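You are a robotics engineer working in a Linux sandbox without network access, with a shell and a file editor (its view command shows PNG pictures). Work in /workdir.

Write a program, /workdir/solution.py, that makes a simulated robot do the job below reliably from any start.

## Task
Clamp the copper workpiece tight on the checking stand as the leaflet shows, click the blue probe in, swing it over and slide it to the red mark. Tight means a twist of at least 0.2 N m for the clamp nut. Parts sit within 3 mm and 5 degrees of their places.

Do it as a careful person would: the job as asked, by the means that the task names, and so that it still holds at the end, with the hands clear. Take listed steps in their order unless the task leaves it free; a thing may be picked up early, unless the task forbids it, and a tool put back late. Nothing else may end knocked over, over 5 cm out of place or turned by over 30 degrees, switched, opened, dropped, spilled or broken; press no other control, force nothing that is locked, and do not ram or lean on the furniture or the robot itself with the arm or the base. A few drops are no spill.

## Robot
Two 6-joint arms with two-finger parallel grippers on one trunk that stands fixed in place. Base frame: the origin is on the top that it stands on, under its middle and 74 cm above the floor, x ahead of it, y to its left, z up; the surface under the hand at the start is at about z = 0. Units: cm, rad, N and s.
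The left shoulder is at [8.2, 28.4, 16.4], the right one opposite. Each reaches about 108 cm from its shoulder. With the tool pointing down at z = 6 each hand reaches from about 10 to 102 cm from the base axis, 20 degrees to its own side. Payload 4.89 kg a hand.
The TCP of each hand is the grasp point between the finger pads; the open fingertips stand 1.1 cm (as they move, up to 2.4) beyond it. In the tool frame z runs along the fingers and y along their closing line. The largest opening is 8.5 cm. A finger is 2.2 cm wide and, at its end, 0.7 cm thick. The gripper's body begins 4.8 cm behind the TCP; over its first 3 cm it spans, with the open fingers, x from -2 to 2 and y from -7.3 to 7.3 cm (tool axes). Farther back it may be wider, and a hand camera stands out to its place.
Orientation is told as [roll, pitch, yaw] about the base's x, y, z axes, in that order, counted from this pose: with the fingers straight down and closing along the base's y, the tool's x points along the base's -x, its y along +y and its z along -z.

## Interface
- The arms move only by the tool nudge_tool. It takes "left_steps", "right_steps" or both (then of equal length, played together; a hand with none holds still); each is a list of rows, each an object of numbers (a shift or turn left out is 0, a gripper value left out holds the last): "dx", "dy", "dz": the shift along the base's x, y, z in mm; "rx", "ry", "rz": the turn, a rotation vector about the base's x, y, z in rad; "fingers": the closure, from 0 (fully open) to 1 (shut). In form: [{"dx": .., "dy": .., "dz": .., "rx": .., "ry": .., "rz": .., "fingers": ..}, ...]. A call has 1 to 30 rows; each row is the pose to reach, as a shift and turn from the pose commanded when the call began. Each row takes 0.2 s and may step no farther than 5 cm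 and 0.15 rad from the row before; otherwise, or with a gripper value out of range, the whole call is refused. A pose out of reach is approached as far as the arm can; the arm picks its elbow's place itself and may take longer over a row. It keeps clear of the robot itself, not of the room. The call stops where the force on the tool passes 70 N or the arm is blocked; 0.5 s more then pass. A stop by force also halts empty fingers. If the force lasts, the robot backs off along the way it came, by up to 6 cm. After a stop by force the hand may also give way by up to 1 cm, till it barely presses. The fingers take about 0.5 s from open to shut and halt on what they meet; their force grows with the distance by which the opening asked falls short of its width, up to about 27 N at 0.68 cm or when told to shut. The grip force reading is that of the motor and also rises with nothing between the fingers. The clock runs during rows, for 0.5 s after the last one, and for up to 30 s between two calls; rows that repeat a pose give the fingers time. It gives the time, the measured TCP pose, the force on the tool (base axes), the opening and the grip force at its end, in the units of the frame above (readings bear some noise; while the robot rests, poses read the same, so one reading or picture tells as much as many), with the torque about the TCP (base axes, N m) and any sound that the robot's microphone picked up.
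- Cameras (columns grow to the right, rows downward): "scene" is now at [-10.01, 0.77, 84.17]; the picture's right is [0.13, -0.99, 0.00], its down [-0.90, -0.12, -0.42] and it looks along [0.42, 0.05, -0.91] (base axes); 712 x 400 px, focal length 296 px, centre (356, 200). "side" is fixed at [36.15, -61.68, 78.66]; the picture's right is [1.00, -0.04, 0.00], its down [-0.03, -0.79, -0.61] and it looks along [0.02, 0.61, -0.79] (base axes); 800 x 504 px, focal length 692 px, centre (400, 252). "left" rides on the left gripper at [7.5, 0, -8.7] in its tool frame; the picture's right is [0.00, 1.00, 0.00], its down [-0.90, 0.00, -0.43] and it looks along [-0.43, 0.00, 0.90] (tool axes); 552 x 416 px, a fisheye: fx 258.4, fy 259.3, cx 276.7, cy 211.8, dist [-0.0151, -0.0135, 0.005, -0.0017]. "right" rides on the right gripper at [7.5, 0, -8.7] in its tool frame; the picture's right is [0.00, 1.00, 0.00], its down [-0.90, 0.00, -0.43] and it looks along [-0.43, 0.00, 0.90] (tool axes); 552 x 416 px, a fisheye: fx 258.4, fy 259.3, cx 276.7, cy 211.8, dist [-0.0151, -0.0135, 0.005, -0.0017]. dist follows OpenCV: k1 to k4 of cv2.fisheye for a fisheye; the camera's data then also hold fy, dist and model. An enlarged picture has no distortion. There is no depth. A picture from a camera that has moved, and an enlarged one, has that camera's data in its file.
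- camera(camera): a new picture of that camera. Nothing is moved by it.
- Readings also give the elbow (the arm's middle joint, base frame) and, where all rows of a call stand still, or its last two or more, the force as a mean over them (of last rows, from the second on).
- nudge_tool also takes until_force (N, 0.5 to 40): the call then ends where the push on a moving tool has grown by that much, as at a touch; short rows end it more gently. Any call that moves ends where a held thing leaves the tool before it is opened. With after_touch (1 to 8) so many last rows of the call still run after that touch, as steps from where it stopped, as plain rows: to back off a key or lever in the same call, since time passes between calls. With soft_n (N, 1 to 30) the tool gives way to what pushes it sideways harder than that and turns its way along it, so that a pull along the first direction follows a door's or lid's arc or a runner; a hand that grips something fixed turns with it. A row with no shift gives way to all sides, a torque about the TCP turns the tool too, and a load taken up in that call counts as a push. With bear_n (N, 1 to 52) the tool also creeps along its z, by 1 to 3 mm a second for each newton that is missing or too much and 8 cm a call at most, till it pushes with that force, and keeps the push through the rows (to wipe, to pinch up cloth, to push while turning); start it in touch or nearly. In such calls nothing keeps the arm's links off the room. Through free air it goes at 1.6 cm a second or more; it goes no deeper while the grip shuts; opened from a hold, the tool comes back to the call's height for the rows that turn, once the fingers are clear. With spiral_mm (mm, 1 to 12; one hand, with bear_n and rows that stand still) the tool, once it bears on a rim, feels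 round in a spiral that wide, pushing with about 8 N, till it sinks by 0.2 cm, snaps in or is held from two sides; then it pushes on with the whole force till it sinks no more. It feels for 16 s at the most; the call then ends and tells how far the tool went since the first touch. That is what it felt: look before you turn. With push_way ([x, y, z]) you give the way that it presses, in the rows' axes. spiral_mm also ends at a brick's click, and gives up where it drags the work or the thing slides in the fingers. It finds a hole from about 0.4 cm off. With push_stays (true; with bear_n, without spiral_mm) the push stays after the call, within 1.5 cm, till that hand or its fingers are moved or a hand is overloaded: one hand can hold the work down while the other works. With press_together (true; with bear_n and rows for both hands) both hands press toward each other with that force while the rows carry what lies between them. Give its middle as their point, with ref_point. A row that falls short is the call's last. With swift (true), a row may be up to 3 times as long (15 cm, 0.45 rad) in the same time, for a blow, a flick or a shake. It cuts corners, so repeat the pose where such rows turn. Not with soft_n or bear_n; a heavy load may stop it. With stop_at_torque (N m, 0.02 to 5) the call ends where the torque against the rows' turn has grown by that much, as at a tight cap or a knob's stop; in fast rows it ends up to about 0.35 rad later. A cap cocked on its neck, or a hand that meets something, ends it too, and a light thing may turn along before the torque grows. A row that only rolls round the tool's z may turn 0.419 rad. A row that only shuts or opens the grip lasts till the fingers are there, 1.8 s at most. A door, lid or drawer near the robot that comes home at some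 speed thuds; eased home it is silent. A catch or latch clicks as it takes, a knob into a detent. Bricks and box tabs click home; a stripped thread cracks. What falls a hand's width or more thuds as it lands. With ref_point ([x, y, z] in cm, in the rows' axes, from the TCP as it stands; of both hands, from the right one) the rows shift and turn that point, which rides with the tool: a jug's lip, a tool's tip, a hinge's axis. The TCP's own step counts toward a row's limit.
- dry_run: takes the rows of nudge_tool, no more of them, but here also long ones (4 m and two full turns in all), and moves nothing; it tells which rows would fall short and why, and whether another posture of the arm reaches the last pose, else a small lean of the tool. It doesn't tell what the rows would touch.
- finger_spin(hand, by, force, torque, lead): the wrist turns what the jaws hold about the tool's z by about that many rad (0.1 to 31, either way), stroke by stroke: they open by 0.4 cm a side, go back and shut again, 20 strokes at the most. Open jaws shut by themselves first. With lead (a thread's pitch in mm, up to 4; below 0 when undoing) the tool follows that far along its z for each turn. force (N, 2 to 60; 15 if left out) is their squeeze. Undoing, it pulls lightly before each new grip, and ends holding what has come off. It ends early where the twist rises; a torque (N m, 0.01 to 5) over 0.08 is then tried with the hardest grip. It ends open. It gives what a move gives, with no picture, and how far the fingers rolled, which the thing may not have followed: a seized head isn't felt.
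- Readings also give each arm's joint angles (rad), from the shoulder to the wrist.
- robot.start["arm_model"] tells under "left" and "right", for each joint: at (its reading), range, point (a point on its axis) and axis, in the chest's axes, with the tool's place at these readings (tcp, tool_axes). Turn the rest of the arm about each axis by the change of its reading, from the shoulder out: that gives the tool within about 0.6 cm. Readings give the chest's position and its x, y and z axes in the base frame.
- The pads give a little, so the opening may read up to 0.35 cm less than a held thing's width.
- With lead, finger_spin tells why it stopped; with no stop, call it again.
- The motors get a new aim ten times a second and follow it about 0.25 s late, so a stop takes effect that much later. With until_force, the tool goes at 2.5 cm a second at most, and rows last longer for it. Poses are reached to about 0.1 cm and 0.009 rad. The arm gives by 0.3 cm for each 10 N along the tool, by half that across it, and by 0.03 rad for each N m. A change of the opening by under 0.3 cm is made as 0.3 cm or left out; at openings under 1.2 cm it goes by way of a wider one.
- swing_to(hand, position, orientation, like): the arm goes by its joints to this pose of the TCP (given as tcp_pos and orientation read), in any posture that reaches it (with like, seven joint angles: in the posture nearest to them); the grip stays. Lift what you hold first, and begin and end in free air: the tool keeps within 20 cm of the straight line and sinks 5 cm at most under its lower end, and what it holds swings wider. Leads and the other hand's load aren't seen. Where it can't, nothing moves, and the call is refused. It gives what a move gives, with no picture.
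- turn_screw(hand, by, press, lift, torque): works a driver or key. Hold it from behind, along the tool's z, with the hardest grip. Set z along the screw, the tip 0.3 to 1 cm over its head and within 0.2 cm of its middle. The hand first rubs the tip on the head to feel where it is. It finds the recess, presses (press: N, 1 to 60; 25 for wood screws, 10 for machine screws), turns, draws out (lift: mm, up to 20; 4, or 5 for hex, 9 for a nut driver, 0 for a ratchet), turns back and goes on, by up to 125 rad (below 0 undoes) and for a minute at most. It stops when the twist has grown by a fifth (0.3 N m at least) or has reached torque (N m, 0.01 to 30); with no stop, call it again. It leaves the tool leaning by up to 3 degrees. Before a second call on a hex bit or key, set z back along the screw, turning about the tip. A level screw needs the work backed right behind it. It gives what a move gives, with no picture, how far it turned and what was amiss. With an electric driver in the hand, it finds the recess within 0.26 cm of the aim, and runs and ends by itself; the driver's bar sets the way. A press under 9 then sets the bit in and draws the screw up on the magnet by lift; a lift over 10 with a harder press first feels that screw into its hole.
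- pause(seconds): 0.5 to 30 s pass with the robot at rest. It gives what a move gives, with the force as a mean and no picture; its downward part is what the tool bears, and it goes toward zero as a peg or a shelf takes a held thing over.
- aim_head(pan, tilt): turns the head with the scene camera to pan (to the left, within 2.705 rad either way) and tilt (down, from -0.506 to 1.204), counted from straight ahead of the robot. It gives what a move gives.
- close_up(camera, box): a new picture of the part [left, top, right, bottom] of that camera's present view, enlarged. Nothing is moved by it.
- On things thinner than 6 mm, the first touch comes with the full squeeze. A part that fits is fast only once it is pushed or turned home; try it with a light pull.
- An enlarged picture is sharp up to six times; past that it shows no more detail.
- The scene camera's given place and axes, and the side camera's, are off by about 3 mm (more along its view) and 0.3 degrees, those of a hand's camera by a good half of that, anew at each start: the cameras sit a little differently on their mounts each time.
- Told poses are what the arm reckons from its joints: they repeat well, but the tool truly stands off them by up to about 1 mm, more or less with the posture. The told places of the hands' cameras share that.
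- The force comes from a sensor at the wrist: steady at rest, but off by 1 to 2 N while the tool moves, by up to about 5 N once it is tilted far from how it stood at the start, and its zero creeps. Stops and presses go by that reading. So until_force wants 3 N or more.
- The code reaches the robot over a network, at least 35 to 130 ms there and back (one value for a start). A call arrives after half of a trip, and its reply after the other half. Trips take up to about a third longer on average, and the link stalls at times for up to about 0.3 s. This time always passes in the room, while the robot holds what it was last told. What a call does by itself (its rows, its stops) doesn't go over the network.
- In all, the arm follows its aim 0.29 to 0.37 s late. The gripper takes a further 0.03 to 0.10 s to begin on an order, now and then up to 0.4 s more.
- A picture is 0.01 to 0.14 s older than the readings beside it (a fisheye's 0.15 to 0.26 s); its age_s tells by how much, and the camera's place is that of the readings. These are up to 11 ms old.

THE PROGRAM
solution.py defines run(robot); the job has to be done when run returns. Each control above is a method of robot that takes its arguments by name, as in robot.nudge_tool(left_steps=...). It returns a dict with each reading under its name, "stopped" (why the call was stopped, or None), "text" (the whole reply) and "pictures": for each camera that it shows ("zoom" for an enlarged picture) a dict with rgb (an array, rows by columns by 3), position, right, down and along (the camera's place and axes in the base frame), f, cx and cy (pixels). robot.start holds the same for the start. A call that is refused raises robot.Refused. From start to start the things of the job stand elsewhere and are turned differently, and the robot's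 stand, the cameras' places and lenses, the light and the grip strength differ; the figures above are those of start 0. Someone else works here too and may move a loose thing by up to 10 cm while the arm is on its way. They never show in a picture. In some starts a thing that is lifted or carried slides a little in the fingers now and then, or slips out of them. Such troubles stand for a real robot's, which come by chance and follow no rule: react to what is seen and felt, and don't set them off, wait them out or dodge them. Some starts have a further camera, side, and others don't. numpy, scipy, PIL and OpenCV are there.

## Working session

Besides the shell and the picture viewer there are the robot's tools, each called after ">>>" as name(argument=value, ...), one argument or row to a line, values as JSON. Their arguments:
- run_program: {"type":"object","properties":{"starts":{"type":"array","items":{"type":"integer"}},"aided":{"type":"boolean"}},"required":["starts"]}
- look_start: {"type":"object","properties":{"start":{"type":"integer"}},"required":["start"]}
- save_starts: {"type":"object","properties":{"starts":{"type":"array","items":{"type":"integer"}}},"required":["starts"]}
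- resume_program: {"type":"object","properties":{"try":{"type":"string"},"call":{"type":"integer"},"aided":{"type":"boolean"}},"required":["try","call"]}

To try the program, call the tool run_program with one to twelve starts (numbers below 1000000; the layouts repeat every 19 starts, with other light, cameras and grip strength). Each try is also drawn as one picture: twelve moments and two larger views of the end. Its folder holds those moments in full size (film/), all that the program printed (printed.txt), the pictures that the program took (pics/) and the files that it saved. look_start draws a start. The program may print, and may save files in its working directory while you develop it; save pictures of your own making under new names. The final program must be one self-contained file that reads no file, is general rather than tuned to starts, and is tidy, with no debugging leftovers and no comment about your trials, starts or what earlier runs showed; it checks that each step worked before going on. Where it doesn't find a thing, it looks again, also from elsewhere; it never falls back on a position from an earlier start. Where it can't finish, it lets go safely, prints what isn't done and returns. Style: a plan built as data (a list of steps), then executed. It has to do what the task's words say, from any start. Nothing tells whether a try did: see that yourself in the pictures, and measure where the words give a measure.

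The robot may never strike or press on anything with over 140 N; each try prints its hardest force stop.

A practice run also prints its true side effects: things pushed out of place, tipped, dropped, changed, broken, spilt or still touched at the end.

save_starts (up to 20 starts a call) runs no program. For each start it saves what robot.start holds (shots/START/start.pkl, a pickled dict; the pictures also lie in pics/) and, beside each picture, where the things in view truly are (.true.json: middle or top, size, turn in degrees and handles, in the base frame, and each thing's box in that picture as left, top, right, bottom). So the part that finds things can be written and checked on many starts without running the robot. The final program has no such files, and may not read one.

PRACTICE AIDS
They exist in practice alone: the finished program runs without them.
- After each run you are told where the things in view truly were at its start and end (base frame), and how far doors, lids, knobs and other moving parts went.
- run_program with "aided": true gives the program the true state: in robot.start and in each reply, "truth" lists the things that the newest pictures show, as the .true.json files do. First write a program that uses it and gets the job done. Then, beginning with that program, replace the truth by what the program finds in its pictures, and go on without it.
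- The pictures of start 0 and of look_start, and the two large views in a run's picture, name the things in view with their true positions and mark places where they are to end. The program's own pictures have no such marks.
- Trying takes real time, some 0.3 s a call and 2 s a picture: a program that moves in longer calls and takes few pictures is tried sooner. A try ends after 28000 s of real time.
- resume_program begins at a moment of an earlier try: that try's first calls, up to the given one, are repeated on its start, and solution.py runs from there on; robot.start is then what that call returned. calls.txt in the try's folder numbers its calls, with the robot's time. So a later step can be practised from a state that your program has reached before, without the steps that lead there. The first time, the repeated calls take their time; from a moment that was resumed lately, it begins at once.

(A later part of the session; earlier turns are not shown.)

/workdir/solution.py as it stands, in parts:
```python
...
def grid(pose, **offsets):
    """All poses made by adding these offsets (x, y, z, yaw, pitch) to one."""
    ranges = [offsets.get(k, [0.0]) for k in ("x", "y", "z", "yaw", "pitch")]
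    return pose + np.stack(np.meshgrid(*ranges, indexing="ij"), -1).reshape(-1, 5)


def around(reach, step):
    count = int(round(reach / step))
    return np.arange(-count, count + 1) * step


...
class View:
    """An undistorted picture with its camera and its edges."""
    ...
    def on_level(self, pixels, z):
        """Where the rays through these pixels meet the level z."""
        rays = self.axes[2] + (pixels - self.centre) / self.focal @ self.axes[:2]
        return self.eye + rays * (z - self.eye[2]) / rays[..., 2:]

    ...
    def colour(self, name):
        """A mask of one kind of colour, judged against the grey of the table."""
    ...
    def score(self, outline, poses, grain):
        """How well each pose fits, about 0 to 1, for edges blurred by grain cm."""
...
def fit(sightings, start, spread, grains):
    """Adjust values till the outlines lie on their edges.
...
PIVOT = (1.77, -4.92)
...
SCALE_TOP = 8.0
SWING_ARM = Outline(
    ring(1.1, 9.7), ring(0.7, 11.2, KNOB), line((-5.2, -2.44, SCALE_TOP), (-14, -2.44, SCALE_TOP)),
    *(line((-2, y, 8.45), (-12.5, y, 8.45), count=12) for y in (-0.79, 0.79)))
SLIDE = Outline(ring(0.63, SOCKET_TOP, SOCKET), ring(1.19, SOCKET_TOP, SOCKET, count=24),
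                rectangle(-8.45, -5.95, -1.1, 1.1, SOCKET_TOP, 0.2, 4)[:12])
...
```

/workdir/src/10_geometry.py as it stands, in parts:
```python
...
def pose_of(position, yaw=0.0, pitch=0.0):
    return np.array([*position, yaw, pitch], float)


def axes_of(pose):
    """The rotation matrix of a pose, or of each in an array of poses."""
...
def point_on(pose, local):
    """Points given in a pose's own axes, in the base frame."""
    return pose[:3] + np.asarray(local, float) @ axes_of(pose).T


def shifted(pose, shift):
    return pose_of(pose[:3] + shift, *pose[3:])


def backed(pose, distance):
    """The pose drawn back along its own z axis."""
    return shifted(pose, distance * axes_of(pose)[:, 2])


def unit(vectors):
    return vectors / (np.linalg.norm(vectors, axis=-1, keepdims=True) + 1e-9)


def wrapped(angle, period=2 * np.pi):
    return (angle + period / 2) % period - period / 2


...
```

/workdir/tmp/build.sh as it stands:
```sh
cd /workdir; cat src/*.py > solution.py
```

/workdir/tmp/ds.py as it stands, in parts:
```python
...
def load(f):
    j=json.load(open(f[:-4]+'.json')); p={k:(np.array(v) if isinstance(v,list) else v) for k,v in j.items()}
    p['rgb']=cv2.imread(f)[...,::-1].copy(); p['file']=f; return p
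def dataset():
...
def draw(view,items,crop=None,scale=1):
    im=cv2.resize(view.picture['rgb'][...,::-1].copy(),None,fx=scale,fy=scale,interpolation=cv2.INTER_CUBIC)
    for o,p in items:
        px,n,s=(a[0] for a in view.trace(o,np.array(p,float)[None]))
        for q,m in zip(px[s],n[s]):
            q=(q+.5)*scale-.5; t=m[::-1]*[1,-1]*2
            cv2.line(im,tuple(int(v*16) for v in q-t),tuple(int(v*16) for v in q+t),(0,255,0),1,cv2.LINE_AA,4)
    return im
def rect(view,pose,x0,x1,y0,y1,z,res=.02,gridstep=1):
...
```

```bash
cd /workdir && cat tmp/collect.py tmp/lib0.py tmp/calib.py tmp/t_survey.py && python3 -c "
import pickle
s=pickle.load(open('shots/0/start.pkl','rb'))
print(s.keys()); print(s['arm_model'])
" && cat runs/026_start19/truth.json
```

```text
def run(robot):
    import json
    b=Bot(robot); log=[]
    def note(tag,**k): log.append(dict(tag=tag,clock=b.last['clock'],**k))
    truth={}
    def keep(r):
        for t in r.get('truth',[]): truth.setdefault((t['name'],round(t['centre'][0]),round(t['centre'][1])),t)
    keep(robot.start)
    for h in('left','right'):
        p,R=b.pose(h); b.move(h,[p[0],p[1],max(p[2],42)])
    for h,s in(('left',1),('right',-1)): b.move(h,[48,s*26,44],Rm(0))
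    robot.aim_head(pan=0,tilt=1.1); b.wait()
    r=robot.camera(camera='scene'); keep(r); c=r['pictures']['scene']
    def proj(P):
        v=np.array(P,float)-c['position']; z=v@c['along']
        return np.stack([c['cx']+c['f']*(v@c['right'])/z,c['cy']+c['f']*(v@c['down'])/z],-1)
    def tile(x0,x1,y0,y1,z1=0):
        q=proj([[x,y,z] for x in(x0,x1) for y in(y0,y1) for z in (0,z1)])
        lo=np.maximum(q.min(0),0); hi=np.minimum(q.max(0),[712,400])
        r=robot.close_up(camera='scene',box=[int(v) for v in(*lo,*hi)]); keep(r)
    tile(2,72,-45,50,12)
    for x0,x1 in((2,26),(22,47),(43,70)):
        for y0,y1 in((-38,5),(0,44)): tile(x0,x1,y0,y1,3)
    T=list(truth.values())
    pv=[t for t in T if t['name']=='clamp washer'][0]['centre']; S=np.array([pv[0]-1.5-5.25,pv[1]-20.4+5,2])
    b.move('right',[45,-50,38]); b.move('left',[45,50,38])
    for h,s in(('left',1),('right',-1)):
        b.move(h,[S[0]-2,S[1]+s*3,34],Rm(0))
        for yaw,z in((0,26),(1.5,17),(0,17),(-1.5,17)):
            b.move(h,[S[0]-2,S[1],z],Rm(yaw)); b.wait(); b.zoom(h,S,11)
        b.move(h,[S[0],S[1],22],Rm(0))
        if h=='right':
            b.move(h,[S[0]+3,S[1]-12,22],Rm(0)); b.wait(); b.zoom(h,[S[0]+3,S[1]-12,9],9)
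        b.width(h,4)
        for t in T:
            if t['name'] not in('locating pin','copper test workpiece','clamp washer','clamp nut','gauging probe'): continue
            P=np.array(t['centre'])
            if (P[1]>-3)!=(h=='left') or P[0]>48: continue
            z={'gauging probe':20,'copper test workpiece':13}.get(t['name'],12)
            if np.hypot(P[0]-S[0]-4,P[1]-S[1]+10)<14 or np.hypot(P[0]-S[0]+10.75,P[1]-S[1]+18)<12: z=max(z,17)
            b.move(h,[*b.pose(h)[0][:2],22])
            rows=[b.rows(h,[*P[:2],zz],Rm(0),step=400,rstep=4)[0] for zz in(22,z)]
            if 'every row' not in robot.dry_run(**{h+'_steps':rows})['text']: continue
            b.move(h,[*P[:2],22]); b.move(h,[*P[:2],z],Rm(0)); b.wait()
            b.zoom(h,P+[0,0,3*(t['name']=='gauging probe')],8 if t['name']=='copper test workpiece' else 4.5)
        b.move(h,[*b.pose(h)[0][:2],24]); b.move(h,[35,s*10,36]); b.move(h,[45,s*50,38],Rm(0),fingers=0)
    json.dump(T,open('truth.json','w'),default=lambda a:np.asarray(a).tolist())
import numpy as np, cv2, time
from scipy.spatial.transform import Rotation as Rot
R0=np.diag([-1.,1,-1])
def Rm(yaw=0,tilt=0):
    return Rot.from_euler('z',yaw).as_matrix()@Rot.from_euler('y',tilt).as_matrix()@R0
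class Bot:
    def __init__(s,robot):
        s.r=robot; s.last=robot.start; s.cam={}
        for h in('left','right'):
            s.cam[h]=dict(f=258.4,fy=259.3,cx=276.7,cy=211.8,dist=[-0.0151,-0.0135,0.005,-0.0017])
            if h in robot.start['pictures']: s.cam[h]=robot.start['pictures'][h]
    def pose(s,h):
        return np.array(s.last[h+'_tcp_pos']),Rot.from_euler('xyz',s.last[h+'_orientation']).as_matrix()@R0
    def rows(s,h,p,R=None,step=4.5,rstep=.14,fingers=None):
        p0,Ra=s.pose(h); R=Ra if R is None else R
        d=np.array(p,float)-p0; w=Rot.from_matrix(R@Ra.T).as_rotvec()
        n=int(max(1,np.ceil(np.linalg.norm(d)/step),np.ceil(np.linalg.norm(w)/rstep)))
        out=[]
        for i in range(1,n+1):
            t=i/n
            r=dict(zip(('dx','dy','dz','rx','ry','rz'),map(float,[*(d*t*10),*(w*t)])))
            if fingers is not None:r['fingers']=fingers
            out.append(r)
        return out
    def nudge(s,h,rows,**k):
        s.last=s.r.nudge_tool(**{h+'_steps':rows},**k); return s.last
    def move(s,h,p,R=None,step=4.5,fingers=None,**k):
        while True:
            rows=s.rows(h,p,R,step,fingers=fingers)
            r=s.nudge(h,rows[:30],**k)
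            if len(rows)<=30 or r['stopped']: return r
    def grip(s,h,f):
        return s.nudge(h,[dict(fingers=f)])
    def zoom(s,h,P,rad):
        p,R=s.pose(h); c=s.cam[h]
        C=p+R@np.array([7.5,0,-8.7])
        A=np.array([[0,1,0],[-.903,0,-.43],[-.43,0,.903]])@R.T
        v=A@(np.array(P)-C); rr=np.hypot(v[0],v[1]); th=np.arctan2(rr,v[2])
        k=c['dist']; td=th*(1+k[0]*th**2+k[1]*th**4+k[2]*th**6+k[3]*th**8)
        u=c['cx']+c['f']*td*v[0]/max(rr,1e-9); w=c['cy']+c['fy']*td*v[1]/max(rr,1e-9)
        q=c['f']*rad/np.linalg.norm(v)
        box=[int(max(0,u-q)),int(max(0,w-q)),int(min(552,u+q)),int(min(416,w+q))]
        return s.r.close_up(camera=h,box=box)['pictures']['zoom']
    def view(s,h,P,dist,yaw=0,tilt=0,rad=3):
        R=Rm(yaw,tilt)
        C=np.array(P)-dist*(R@np.array([-.43,0,.903]))
        s.move(h,C-R@np.array([7.5,0,-8.7]),R)
        return s.zoom(h,P,rad)
    def show(s,h,tag=''):
        r=s.last
        print(tag,'t',r['clock'],r[h+'_tcp_pos'],r[h+'_orientation'],'F',r[h+'_contact_force'],'M',r[h+'_moment'],'w',r[h+'_grip_width'],r[h+'_grasp_force'],[l for l in r['text'].split('\n') if not l.startswith(('left_','right_','chest','clock','head','right joints','left joints'))])
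    def wait(s,t=.5):
        s.last=s.r.pause(seconds=t)
    def fine(s,h,p,R=None,**k):
        s.move(h,p,R,**k); s.move(h,p,R)
    def side(s,P,rad=5):
        c=s.r.start['pictures']['side']; v=np.array(P)-c['position']; z=v@c['along']
        u=c['cx']+c['f']*(v@c['right'])/z; w=c['cy']+c['f']*(v@c['down'])/z; q=c['f']*rad/z
        return s.r.close_up(camera='side',box=[int(u-q*1.58),int(w-q),int(u+q*1.58),int(w+q)])
    def width(s,h,w): return s.grip(h,float(np.clip(1-w/8.52,0,1)))
import sys; sys.path[:0]=['/workdir','/workdir/tmp']
from solution import *; from ds import *
import pickle
D=list(dataset())
def stand(d):
    hr,hz,x0,xm,x1,y0,y1,bx0,bx1,b0,b1,br,bz,px,py,cr,cz,sx,sy,sr,sz=d
    return Outline(ring(hr,hz,(0,4.8)),ring(hr,hz,(0,-4.8)),rectangle(x0,xm,y0,y1,2,.8,10),rectangle(xm,x1,y0,y1,2,.8,10)[10:],
       *[ring(br,bz,c,count=12) for c in((bx0,b0),(bx0,b1),(bx1,b1))],ring(cr,cz,(px,py)),ring(sr,sz,(sx,sy),count=12))
d0=np.array([.54,1.92,-3.45,3.48,13,-8,8.96,4.77,11.83,-7.01,7.73,.57,2.22,10.02,-4.42,1.1,9.7,0,1.6,.34,4.3])
out=[];M={}
for s in D:
  for h in('left','right'):
    V=[View(p) for p in s['cal'][h]]
    O=stand(d0)
    def sight(v):
        for w in V: w.correct(v[5:11])
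        return [(w,O,v[:5]) for w in V]
    v=fit(sight,[*s['stand'],0,0,0,0,0,0],[.5,.5,0,.02,0,.2,.2,.25,.004,.004,.004],(.2,.12,.07,.04))
    M[s['n'],h]=v
    def sight2(v):
        for w in V: w.correct(v[5:11])
        O=stand(v[11:]); return [(w,O,v[:5]) for w in V]
    if h=="left" and s["n"]<22: out.append(fit(sight2,[*v,*d0],[.5,.5,0,.02,0,.2,.2,.25,.004,.004,.004]+[.3]*len(d0),(.05,.04,.04)))
out=np.array(out); print(np.round(np.median(out[:,11:],0),2)); print(np.round(out[:,11:].std(0),2))
A=np.array(list(M.values())); print('mount mean',A[:,5:].mean(0).round(4),'sd',A[:,5:].std(0).round(4), 'yaw sd',A[:,3].std())
E=np.array([M[s['n'],h][:2]-s['stand'][:2] for s in D for h in('left','right')]); print(E.mean(0),E.std(0))
pickle.dump(M,open('/workdir/tmp/mounts.pkl','wb'))
import sys; sys.path[:0]=['/workdir','/workdir/tmp']
from solution import *; from ds import *
import time
np.set_printoptions(suppress=True,linewidth=170,precision=2)
for s in dataset():
    w=View(s['over']); T={t['name']:t for t in s['truth']}; t0=time.time()
    P=seeds(w,'slate',2,.6,3.5); sc,p=find_fixture(w,STAND,P,around(np.pi,.07),.35); t1=time.time()
    L=pose_of([*T['probe leaflet']['centre'][:2],0],np.radians(T['probe leaflet']['yaw']+90)); L[:3]=point_on(L,[-9.65,0,0])
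    area=np.array([[p[0]-5,p[1]-25],[p[0]+25,p[1]+25]])
    Q=grid(pose_of([p[0]+12,p[1],0]),x=around(14,.7),y=around(25,.7))[:,:3]
    s2,q=find_fixture(w,LEAFLET,Q,around(.35,.035),.5); t2=time.time()
    print(s['n'],len(P),'stand %.2f'%sc,p-s['stand']-[8.25,.5,0,0,0],'%.1fs'%(t1-t0),'leaflet %.2f'%s2,q-L,'%.1fs'%(t2-t1))
dict_keys(['stopped', 'text', 'clock', 'left_tcp_pos', 'left_orientation', 'left_contact_force', 'left_moment', 'left_grip_width', 'left_grasp_force', 'left_joint angles', 'left_elbow', 'right_tcp_pos', 'right_orientation', 'right_contact_force', 'right_moment', 'right_grip_width', 'right_grasp_force', 'right_joint angles', 'right_elbow', 'chest position', 'chest axes', 'head pan, tilt', 'pictures', 'arm_model'])
{'left': {'at': [-0.1576, 0.07749, 0.0, 1.58441, 1.66138, 1.5701, -0.15743], 'range': [[-2.96706, 2.96706], [-1.65806, 1.95477], [0.0, 0.0], [0.03491, 2.86234], [-1.15192, 4.76475], [-2.96706, 2.96706], [-3.05433, 3.05433]], 'point': [[6.0, 42.0, 0.0], [8.17, 28.37, 0.0], [8.17, 28.37, 0.0], [9.36, 41.83, 42.38], [47.91, 47.95, 38.81], [49.91, 35.41, 38.81], [59.78, 36.97, 28.81]], 'axis': [[0.0, 0.0, -1.0], [-0.1569, 0.9876, 0.0], [0.0, 0.0, 0.0], [-0.1569, 0.9876, 0.0], [0.1569, -0.9876, 0.0], [0.9876, 0.1569, -0.0004], [0.0003, 0.0007, 1.0]], 'slides': [False, False, False, False, False, False, False], 'tcp': [59.77, 36.96, 14.6], 'tool_axes': [[-1.0, -0.0001, 0.0003], [-0.0001, 1.0, -0.0007], [-0.0003, -0.0007, -1.0]]}, 'right': {'at': [0.24365, 0.07854, 0.0, 1.43571, 1.51495, 1.57045, 0.24382], 'range': [[-2.96706, 2.96706], [-1.65806, 1.95477], [0.0, 0.0], [0.03491, 2.86234], [-1.15192, 4.76475], [-2.96706, 2.96706], [-3.05433, 3.05433]], 'point': [[6.0, -42.0, 0.0], [2.67, -28.61, 0.0], [2.67, -28.61, 0.0], [9.06, -40.52, 42.37], [47.05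, -31.08, 44.59], [43.98, -18.75, 44.59], [53.69, -16.33, 34.6]], 'axis': [[0.0, 0.0, 1.0], [-0.2412, 0.9705, 0.0], [0.0, 0.0, 0.0], [-0.2412, 0.9705, 0.0], [0.2412, -0.9705, 0.0], [-0.9705, -0.2412, -0.0007], [0.0006, 0.0004, -1.0]], 'slides': [False, False, False, False, False, False, False], 'tcp': [53.7, -16.33, 20.39], 'tool_axes': [[-1.0, 0.0001, -0.0006], [0.0001, 1.0, 0.0004], [0.0006, 0.0004, -1.0]]}}
[{"name": "locating pin", "centre": [25.7, 2.0, 1.5], "size": [1.0, 1.0, 3.0], "yaw": 126.0, "tilt": 0, "foot_top_z": [0.0, 3.0]}, {"name": "locating pin", "centre": [15.8, -13.4, 1.5], "size": [1.0, 1.0, 3.0], "yaw": -63.0, "tilt": 0, "foot_top_z": [0.0, 3.0]}, {"name": "copper test workpiece", "centre": [22.8, -8.9, 0.8], "size": [11.4, 4.4, 1.6], "yaw": -103.0, "tilt": 0, "foot_top_z": [0.0, 1.6]}, {"name": "clamp washer", "centre": [44.5, 10.5, 2.1], "size": [2.6, 2.6, 0.4], "yaw": -90.0, "tilt": 0, "foot_top_z": [1.9, 2.3]}, {"name": "clamp nut", "centre": [24.5, 27.4, 0.8], "size": [2.6, 2.6, 1.5], "yaw": -8.0, "tilt": 0, "foot_top_z": [0.0, 1.5]}, {"name": "gauging probe", "centre": [27.0, -23.0, 6.6], "size": [2.3, 2.3, 12.0], "yaw": -90.0, "tilt": 0, "foot_top_z": [0.6, 12.6]}, {"name": "probe leaflet", "centre": [57.9, -9.2, 13.3], "size": [42.0, 19.3, 26.5], "yaw": -90.0, "tilt": 0, "foot_top_z": [0.0, 26.5]}, {"name": "swing arm", "centre": [42.3, -15.3, 8.0], "handles": [[40.7, -23.2, 10.4]], "moves": "turns", "axis": [0.0, 0.0, 1.0], "pivot": [43.0, -9.9, 0.0], "now": 80.0, "shut_open": [0.0, 80.0]}, {"name": "probe slide", "centre": [40.9, -16.8, 7.9], "handles": [[41.7, -17.0, 8.2]], "moves": "slides", "axis": [-0.17, -0.98, 0.0], "now": 0.0, "shut_open": [0.0, 4.2]}, {"name": "notebook", "centre": [60.0, 35.0, 0.7], "size": [15.5, 21.0, 1.3], "yaw":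 -84.0, "tilt": 0, "foot_top_z": [0.0, 1.3]}]
```

View /workdir/start0/pics/000_side.png

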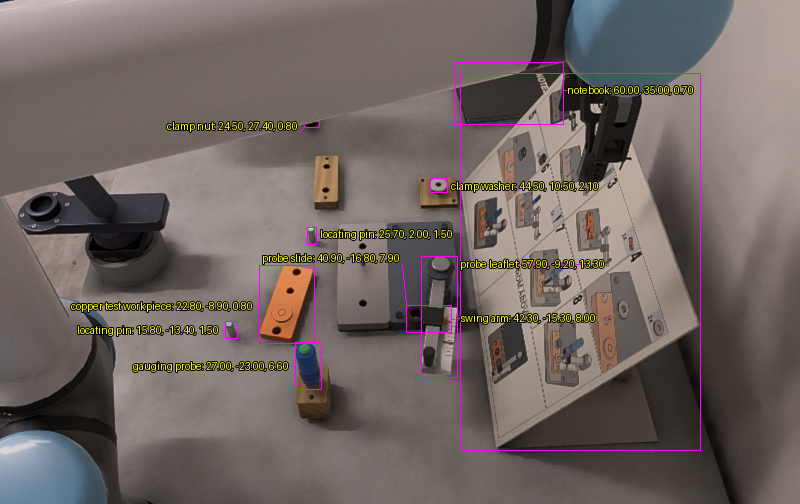

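View /workdir/start0/pics/000_scene.png

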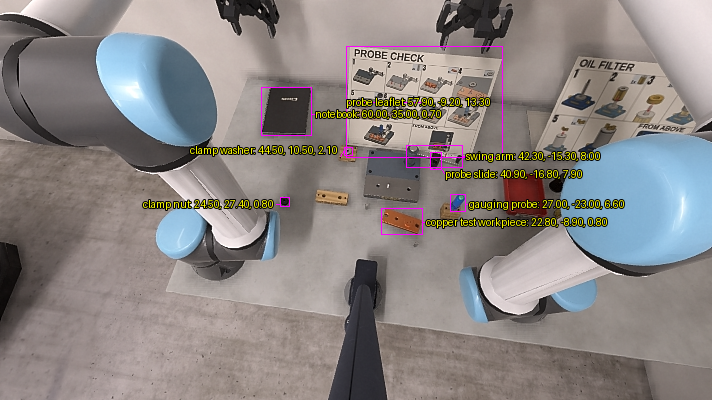

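```bash
cd /workdir && cat > src/25_room.py <<'EOF'
# --------------------------------------------------------------- clearance
# Obstacles are solids; a hand is a set of balls, each [x, y, z, radius].

OPEN = 8.52


@dataclass(eq=False)
class Solid:
    """A box in its pose's axes, widened all round by a radius."""
    pose: np.ndarray
    half: tuple
    radius: float = 0.0

    def distance(self, points):
        past = abs((points - self.pose[:3]) @ axes_of(self.pose)) - self.half
        flat = (np.linalg.norm(np.maximum(past[..., :2], 0), axis=-1)
                + np.minimum(past[..., :2].max(-1), 0) - self.radius)
        upright = past[..., 2]
        return (np.hypot(np.maximum(flat, 0), np.maximum(upright, 0))
                + np.minimum(np.maximum(flat, upright), 0))


def block(frame, xs, ys, zs, radius=0.0):
    spans = np.array([xs, ys, zs], float)
    return Solid(moved(frame, spans.mean(1)), np.ptp(spans, axis=1) / 2, radius)


def post(frame, centre, radius, low, high):
    return block(frame, centre[:1] * 2, centre[1:] * 2, (low, high), radius)


def gaps(balls, solids):
    """For each set of balls, its least distance from each of the solids."""
    return np.stack([(solid.distance(balls[..., :3]) - balls[..., 3]).min(-1)
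                     for solid in solids], -1)


def sight_lines(eyes, points, stop):
    """Balls along the lines from the eyes, ending so far short of the points."""
    ranges = stop + np.linspace(0, 1, 14)[:, None] ** 1.5 * 14
    centres = points[..., None, :] + ranges * unit(eyes - points)[..., None, :]
    return np.concatenate([centres, np.zeros(centres.shape[:-1] + (1,))], -1)


def finger_reach(width):
    """How far the fingertips stand beyond the TCP at this opening."""
    return np.interp(width, (0, 1.24, 2.56, 4.24, 5.9, OPEN), (2.41, 2.44, 2.38, 2.23, 1.91, 1.1))


def gripper_balls(width):
    """The gripper and its camera in the hand's axes, z toward the wrist."""
    tip, inner = -finger_reach(width), width / 2
    finger = [(x, inner + 0.38, tip + z, 0.42) for x in (-0.72, 0, 0.72) for z in (0.42, 1.2, 2)]
    finger += [(x, inner + 0.7, tip + 3, 0.7) for x in (-0.5, 0.5)]
    finger += [(x, inner + 0.7, tip + 4.7, 0.9) for x in (-1.1, 1.1)]
    finger += [(0, inner + 1.7, tip + 4.8, 1.4), (0, inner / 2 + 3, 5.2, 1.7),
               (0, 5.1, 7.5, 1.8), (0, 1.6, 5.4, 2.0), (0, 2, 8, 2.6)]
    body = [(0, 0, 11, 4.3), (0, 0, 15, 4.2), (0, 0, 19, 4.5), (-4.5, 0, 13, 2), (-7.6, 0, 9.8, 2.8)]
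    return np.vstack([finger, np.multiply(finger, [1, -1, 1, 1]), body])


EOF
cat > src/50_hand.py <<'EOF'
# ---------------------------------------------------------------- the hands

class Trouble(Exception):
    """Something that the job needs could not be done."""


@dataclass
class Hold:
    """How a part sits between the fingers."""
    part: Part
    offset: np.ndarray  # its middle, in the hand's axes
    lean: float         # its pitch against the hand's
    flip: float         # its yaw against the hand's, none or half a turn

    @classmethod
    def between(cls, hand_pose, part, pose):
        flip = np.pi * (np.cos(pose[3] - hand_pose[3]) < 0)
        if part.outline.turned and not pose[4]:
            flip = 0.0
        offset = (pose[:3] - hand_pose[:3]) @ axes_of(hand_pose) * [1, 0, 1]
        return cls(part, offset, np.cos(flip) * pose[4] - hand_pose[4], flip)

    def part_pose(self, hand_pose):
        return pose_of(point_on(hand_pose, self.offset), hand_pose[3] + self.flip,
                       np.cos(self.flip) * (hand_pose[4] + self.lean))

    def hand_pose(self, position, hand_yaw):
        """The hand's pose that holds the part upright at this position."""
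        pose = pose_of(position, hand_yaw, -self.lean)
        return moved(pose, -self.offset)

    def balls(self):
        spans = [np.linspace(-half, half, int(half) + 2) for half in self.part.half]
        points = np.stack(np.meshgrid(*spans), -1).reshape(-1, 3)
        return np.pad(point_on(pose_of(self.offset, 0, self.lean), points), ((0, 0), (0, 1)))


class Hand:
    """One arm with its gripper and camera."""

    CAMERA = np.array([-7.5, 0, 8.7])
    CAMERA_AXES = np.array([[0, 1, 0], [0.903, 0, 0.43], [0.43, 0, -0.903]])
    GIVE = np.array([0.015, 0.015, 0.03])   # cm for each newton

    def __init__(self, robot, name):
        self.robot, self.name = robot, name
        self.side = 1 if name == "left" else -1
        self.lens = robot.start["pictures"][name]
        self.base = np.add(robot.start["arm_model"][name]["point"][0], robot.start["chest position"])
        self.mount = np.zeros(6)
        self.hold = None
        self.read(robot.start)

    def read(self, reply):
        def reading(key):
            return np.array(reply[f"{self.name}_{key}"])

        self.stopped, self.text = reply["stopped"], reply["text"]
        self.force, self.width = reading("contact_force"), float(reading("grip_width"))
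        self.axes = Rotation.from_euler("xyz", reading("orientation")).as_matrix()
        joints = reading("joint angles")
        wound = self.side * (joints[6] - joints[0])
        yaw = wound + wrapped(np.arctan2(-self.axes[0, 1], self.axes[1, 1]) - wound)
        self.pose = pose_of(reading("tcp_pos"), yaw, np.arctan2(-self.axes[2, 0], self.axes[2, 2]))

    def heading(self, poses):
        """The direction in which the arm points when the hand is at these poses."""
        out = poses[:, :3] + 24.2 * axes_of(poses)[..., 2] - self.base
        aside = np.arcsin(np.minimum(13.4 / np.hypot(out[:, 0], out[:, 1]), 1))
        return np.arctan2(out[:, 1], out[:, 0]) + self.side * aside

    def balls(self, poses, width, loaded=False):
        """The gripper, the three wrist joints and maybe the load at each pose."""
        local = gripper_balls(width)
        if loaded and self.hold:
            local = np.vstack([local, self.hold.balls()])
        axes, heading = axes_of(poses), self.heading(poses)
        across = np.stack([-np.sin(heading), np.cos(heading), 0 * heading], 1)
        third = poses[:, :3] + 24.2 * axes[..., 2]
        second = third - 10 * unit(np.cross(across, axes[..., 2]))
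        wrist = np.stack([third, second, second + self.side * 12.7 * across], 1)
        centres = np.hstack([poses[:, None, :3] + local[:, :3] @ axes.transpose(0, 2, 1), wrist])
        radii = np.broadcast_to([*local[:, 3], 6.5, 6.5, 6.5], centres.shape[:2])
        return np.dstack([centres, radii])

    def rows_to(self, poses):
        turns = Rotation.from_matrix(axes_of(poses) @ self.axes.T).as_rotvec()
        return [dict(zip(("dx", "dy", "dz", "rx", "ry", "rz"), row.tolist()))
                for row in np.hstack([10 * (poses[:, :3] - self.pose[:3]), turns])]

    def nudge(self, rows, **options):
        self.read(self.robot.nudge_tool(**{self.name + "_steps": rows}, **options))

    def can_follow(self, path):
        rows = self.rows_to(subdivided([self.pose, *path], 40, 1.2))
        return "every row is in reach" in self.robot.dry_run(**{self.name + "_steps": rows})["text"]

    def follow(self, path, step=None, **options):
        """Move through these poses; tells whether the hand got to the end."""
        step = step or (2.5 if self.hold else 4.0)
        poses = subdivided([self.pose, *path], step, 0.032 * max(step, 2))
        for first in range(0, len(poses), 20):
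            leg = poses[first:first + 20]
            self.nudge(self.rows_to(leg), **options)
            miss = abs(self.pose - leg[-1])
            if self.stopped or miss[:3].max() > 0.6 or miss[3:].max() > 0.05:
                return False
        return True

    def settle(self, pose):
        """Go to a pose nearby, in free air, and get there exactly."""
        for _ in range(4):
            miss = abs(self.pose - pose)
            if miss[:3].max() < 0.025 and miss[3:].max() < 0.003:
                break
            self.follow([pose], 1.5)

    def feel(self, pose, force=4.0, step=0.3):
        """Move gently toward a pose, stopping at a touch; tells how far it fell short."""
        self.follow([pose], step, until_force=force)
        return np.linalg.norm(self.pose[:3] - pose[:3])

    def press(self, force, **options):
        self.nudge([{}] * 8, bear_n=force, push_way=[0, 0, -1], **options)

    def ease(self, free_force):
        """Give way to whatever pushes harder than it did in free air."""
        for _ in range(3):
            push = self.force - free_force
            if np.linalg.norm(push) < 2.5:
                break
            self.follow([shifted(self.pose, push * self.GIVE)])

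    def open_to(self, width):
        self.nudge([{"fingers": float(np.clip(1 - width / OPEN, 0, 1))}])

    def shut(self):
        self.open_to(0)
        self.wait()

    def wait(self):
        self.read(self.robot.pause(seconds=0.5))

    def look(self, point, radius):
        """An enlarged picture of what lies within that radius of a point."""
        self.wait()
        lens = self.lens
        ray = self.CAMERA_AXES @ ((point - self.pose[:3]) @ self.axes - self.CAMERA)
        angle = np.arctan2(np.hypot(*ray[:2]), ray[2])
        bent = angle * np.polyval([*lens["dist"][::-1], 1], angle ** 2)
        middle = np.array([lens["cx"], lens["cy"]]) + lens["f"] * bent * unit(ray[:2])
        reach = lens["f"] * np.arctan(radius / np.linalg.norm(ray))
        return enlarged(self.robot, self.name, lens, middle - reach, middle + reach, self.mount)


def enlarged(robot, camera, picture, low, high, mount):
    """A new view of the part of a camera's picture between two corners."""
    size = np.array(np.shape(picture["rgb"])[1::-1])
    box = np.concatenate([np.clip(low, 0, size - 20), np.clip(high, 20, size)]).astype(int)
    return View(robot.close_up(camera=camera, box=box.tolist())["pictures"]["zoom"], mount)


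EOF
python3 - <<'EOF'
import re
p='/workdir/src/10_geometry.py'
s=open(p).read()
s=s.replace('''def backed(pose, distance):
    """The pose drawn back along its own z axis."""
    return shifted(pose, distance * axes_of(pose)[:, 2])
''','''def moved(pose, local):
    """The pose shifted along its own axes."""
    return shifted(pose, axes_of(pose) @ local)


def backed(pose, distance):
    return moved(pose, (0, 0, distance))


def at_height(pose, z):
    return pose_of((*pose[:2], z), *pose[3:])


def subdivided(path, step, turn):
    """Poses along a path, at most that far apart, resting once at each corner."""
    poses = []
    for start, end in zip(path, path[1:]):
        change = end - start
        count = max(np.linalg.norm(change[:3]) / step, np.hypot(*change[3:]) / turn)
        poses += list(np.linspace(start, end, int(count) + 2))
    return np.array(poses[1:])
''')
s=s.replace('''def shifted(pose, shift):
    return pose_of(pose[:3] + shift, *pose[3:])
''','''def shifted(pose, shift):
    """The pose, or each in an array of poses, shifted along the base's axes."""
    return np.concatenate([pose[..., :3] + shift, pose[..., 3:]], -1)
''')
open(p,'w').write(s)
EOF
cat > tmp/t_wood.py <<'EOF'
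import sys; sys.path[:0]=['/workdir','/workdir/tmp']
from solution import *; from ds import *
out=[]
for s in dataset():
    w=View(s['over']); im=s['over']['rgb'][...,::-1].copy()
    m=w.colour('wood')>0; im[m]=(0,255,0)
    m=w.colour('copper')>0; im[m]=(255,0,255)
    out.append(im[60:380,120:600])
out=out[:12]
cv2.imwrite('tmp/m.png',np.vstack([np.hstack(out[i:i+3]) for i in range(0,12,3)]))
EOF
sh tmp/build.sh; python3 tmp/t_wood.py
```

```text
(no output)
```

View /workdir/tmp/m.png

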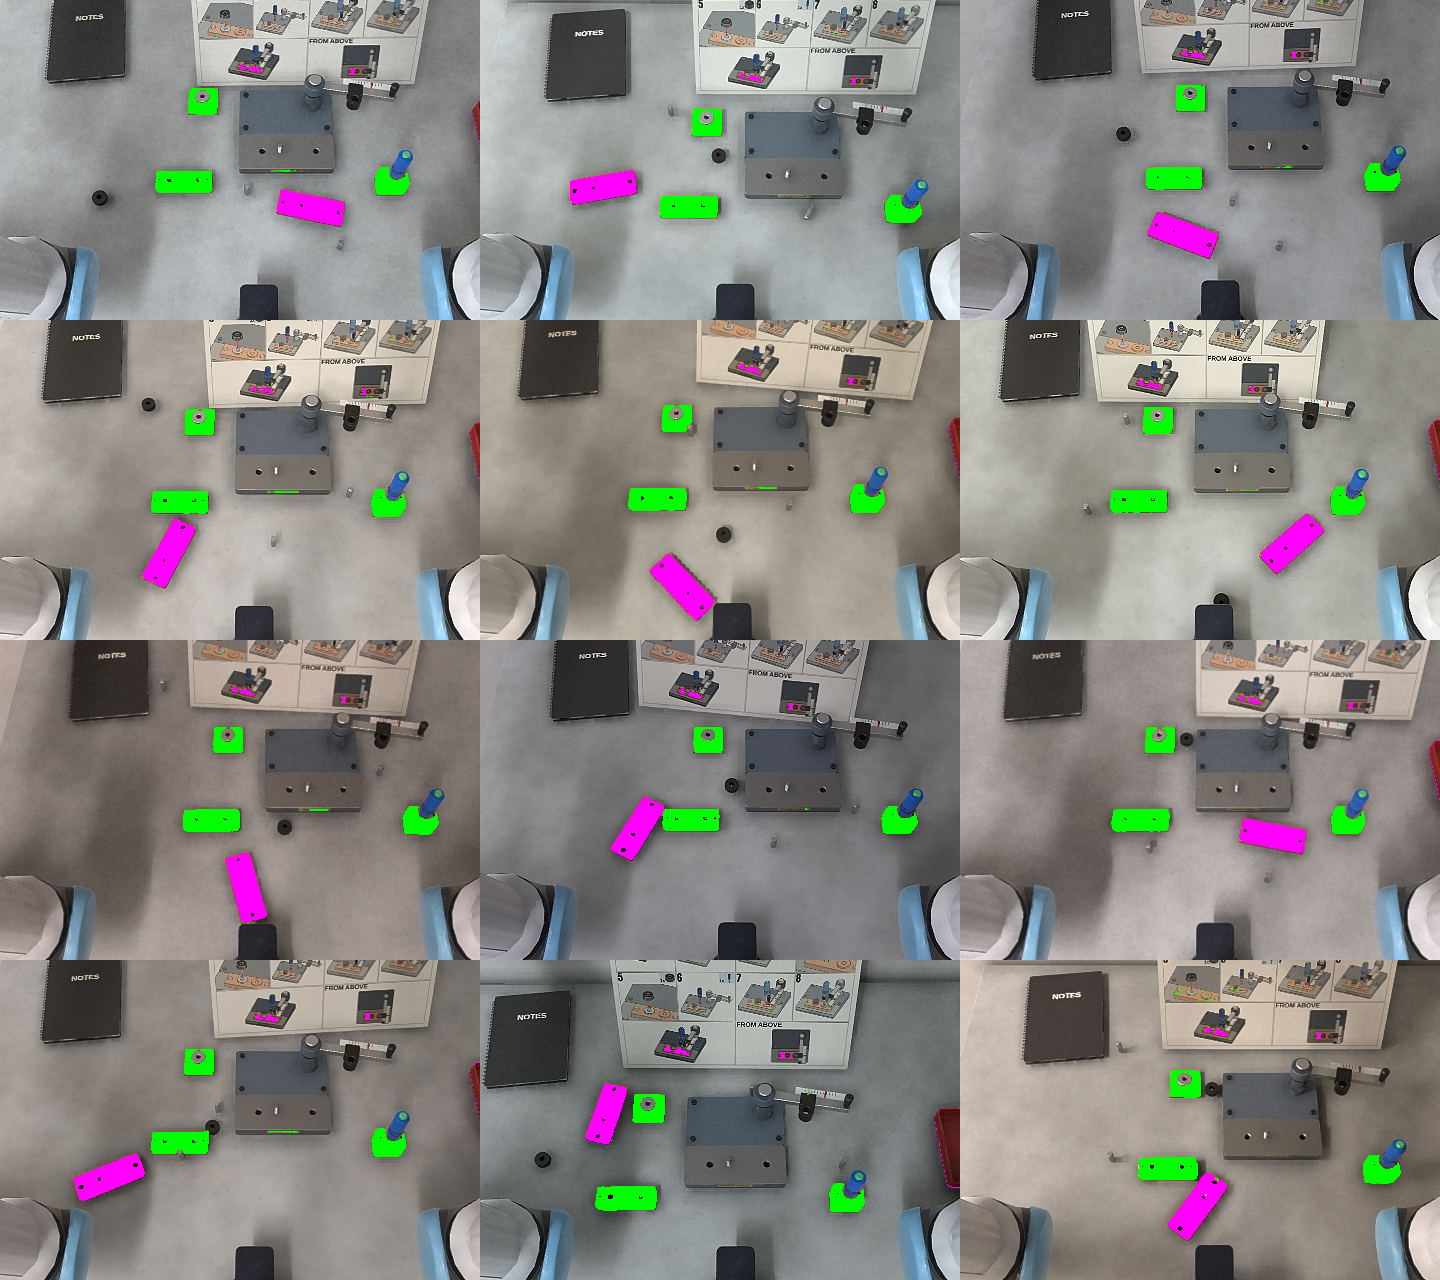

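```bash
cd /workdir && cat > tmp/t_swing.py <<'EOF'
import sys; sys.path[:0]=['/workdir','/workdir/tmp']
from solution import *; from ds import *
import pickle
np.set_printoptions(suppress=True,linewidth=170,precision=2)
M=pickle.load(open('tmp/mounts.pkl','rb')); out=[]
for s in dataset():
    v=M[s['n'],'right']; st=moved(v[:5],(8.25,.5,0)); w=View(s['swing'],v[5:])
    piv=moved(st,(*PIVOT,0))
    G=grid(piv,yaw=around(np.pi,.02)); o=View(s['over']); sc=o.score(SWING_ARM,G,.25); a=G[sc.argmax()]
    def sight(u): return [(w,SWING_ARM,u[:5]),(w,SLIDE,moved(u[:5],(-u[5],0,0)))]
    u=fit(sight,[*a,0],[.1,.1,0,.05,0,.3],(.2,.1,.05))
    res=[]
    for c in('red','yellow'):
        m=w.colour(c); P=(w.on_level(np.argwhere(m)[:,::-1],SCALE_TOP)-u[:3])@axes_of(u[:5])
        k=(P[:,0]<-4)&(P[:,0]>-14)&(P[:,1]<-.9)&(P[:,1]>-2.5); res+=[k.sum(),np.median(P[k],0)[:2],P[k].std(0)[:2]]
    print(s['n'],'%.2f %.1f'%(sc.max(),np.degrees(a[3]-st[3])),'%.1f'%np.degrees(u[3]-st[3]),u[:2]-piv[:2],'%.2f'%u[5],[round(float(w.score(o_,p,.05)[0]),2) for _,o_,p in sight(u)],*res)
    im=draw(w,[(o_,p) for _,o_,p in sight(u)]); im[w.colour('red')>0]=(255,0,255); im[w.colour('yellow')>0]=(255,0,0); out.append(im)
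    if s['n']==19: big=rect(w,u[:5],-15,2,-4,4.5,8.0,.02).transpose(1,0,2)
cv2.imwrite('tmp/m.png',np.vstack([np.hstack(out[i:i+3]) for i in (0,3)])); cv2.imwrite('tmp/m2.png',big)
EOF
python3 tmp/t_swing.py
```

```text
19 0.52 -91.7 -85.7 [0.09 0.  ] 0.00 [0.34, 0.0] 0 [nan nan] [nan nan] 0 [nan nan] [nan nan]
25 0.51 79.1 80.0 [0.02 0.03] -0.01 [0.92, 0.8] 134 [-9.99 -1.89] [0.06 0.33] 75 [-7.21 -1.53] [0.11 0.11]
20 0.36 -89.4 -85.9 [ 0.03 -0.  ] 0.00 [0.31, 0.0] 0 [nan nan] [nan nan] 0 [nan nan] [nan nan]
21 0.38 -88.2 -83.4 [0.09 0.01] 0.00 [0.31, 0.0] 0 [nan nan] [nan nan] 0 [nan nan] [nan nan]
23 0.29 80.2 80.0 [-0.02  0.02] -0.01 [0.97, 0.88] 147 [-9.99 -1.88] [0.07 0.34] 70 [-7.2  -1.57] [0.1  0.11]
26 0.50 79.1 80.0 [-0.01  0.01] -0.01 [0.93, 0.8] 147 [-10.    -1.89] [0.07 0.35] 74 [-7.2  -1.56] [0.11 0.11]
27 0.62 80.2 80.0 [0.02 0.01] 0.00 [0.88, 0.78] 120 [-10.    -1.89] [0.06 0.33] 58 [-7.22 -1.57] [0.09 0.1 ]
28 0.72 80.2 80.0 [0.09 0.03] -0.01 [0.95, 0.82] 158 [-10.    -1.87] [0.07 0.35] 84 [-7.2  -1.54] [0.11 0.12]
29 0.48 79.1 80.0 [0.04 0.01] -0.01 [0.96, 0.86] 132 [-10.    -1.89] [0.06 0.34] 59 [-7.21 -1.57] [0.1 0.1]
30 0.48 76.8 79.9 [-0.02 -0.  ] -0.01 [0.87, 0.75] 133 [-9.98 -1.89] [0.06 0.34] 69 [-7.2  -1.56] [0.1  0.11]
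32 0.70 80.2 80.0 [0.05 0.  ] -0.01 [0.96, 0.91] 145 [-9.99 -1.88] [0.07 0.34] 73 [-7.19 -1.56] [0.11 0.11]
34 0.43 79.1 80.0 [ 0.01 -0.01] -0.00 [0.99, 0.86] 162 [-10.    -1.87] [0.07 0.34] 97 [-7.22 -1.54] [0.12 0.13]
35 0.58 82.5 80.0 [-0.03  0.03] -0.01 [0.93, 0.84] 147 [-9.99 -1.87] [0.07 0.34] 80 [-7.2  -1.54] [0.1  0.12]
37 0.41 77.9 80.1 [-0.01 -0.02] -0.01 [0.99, 0.88] 162 [-9.99 -1.86] [0.07 0.35] 84 [-7.21 -1.55] [0.11 0.12]
numpy/_core/fromnumeric.py:3860: RuntimeWarning: Mean of empty slice.
  return _methods._mean(a, axis=axis, dtype=dtype,
numpy/_core/_methods.py:136: RuntimeWarning: invalid value encountered in divide
  ret = um.true_divide(
numpy/_core/_methods.py:222: RuntimeWarning: Degrees of freedom <= 0 for slice
  ret = _var(a, axis=axis, dtype=dtype, out=out, ddof=ddof,
numpy/_core/_methods.py:180: RuntimeWarning: invalid value encountered in divide
  arrmean = um.true_divide(arrmean, div, out=arrmean,
numpy/_core/_methods.py:211: RuntimeWarning: invalid value encountered in divide
  ret = um.true_divide(
```

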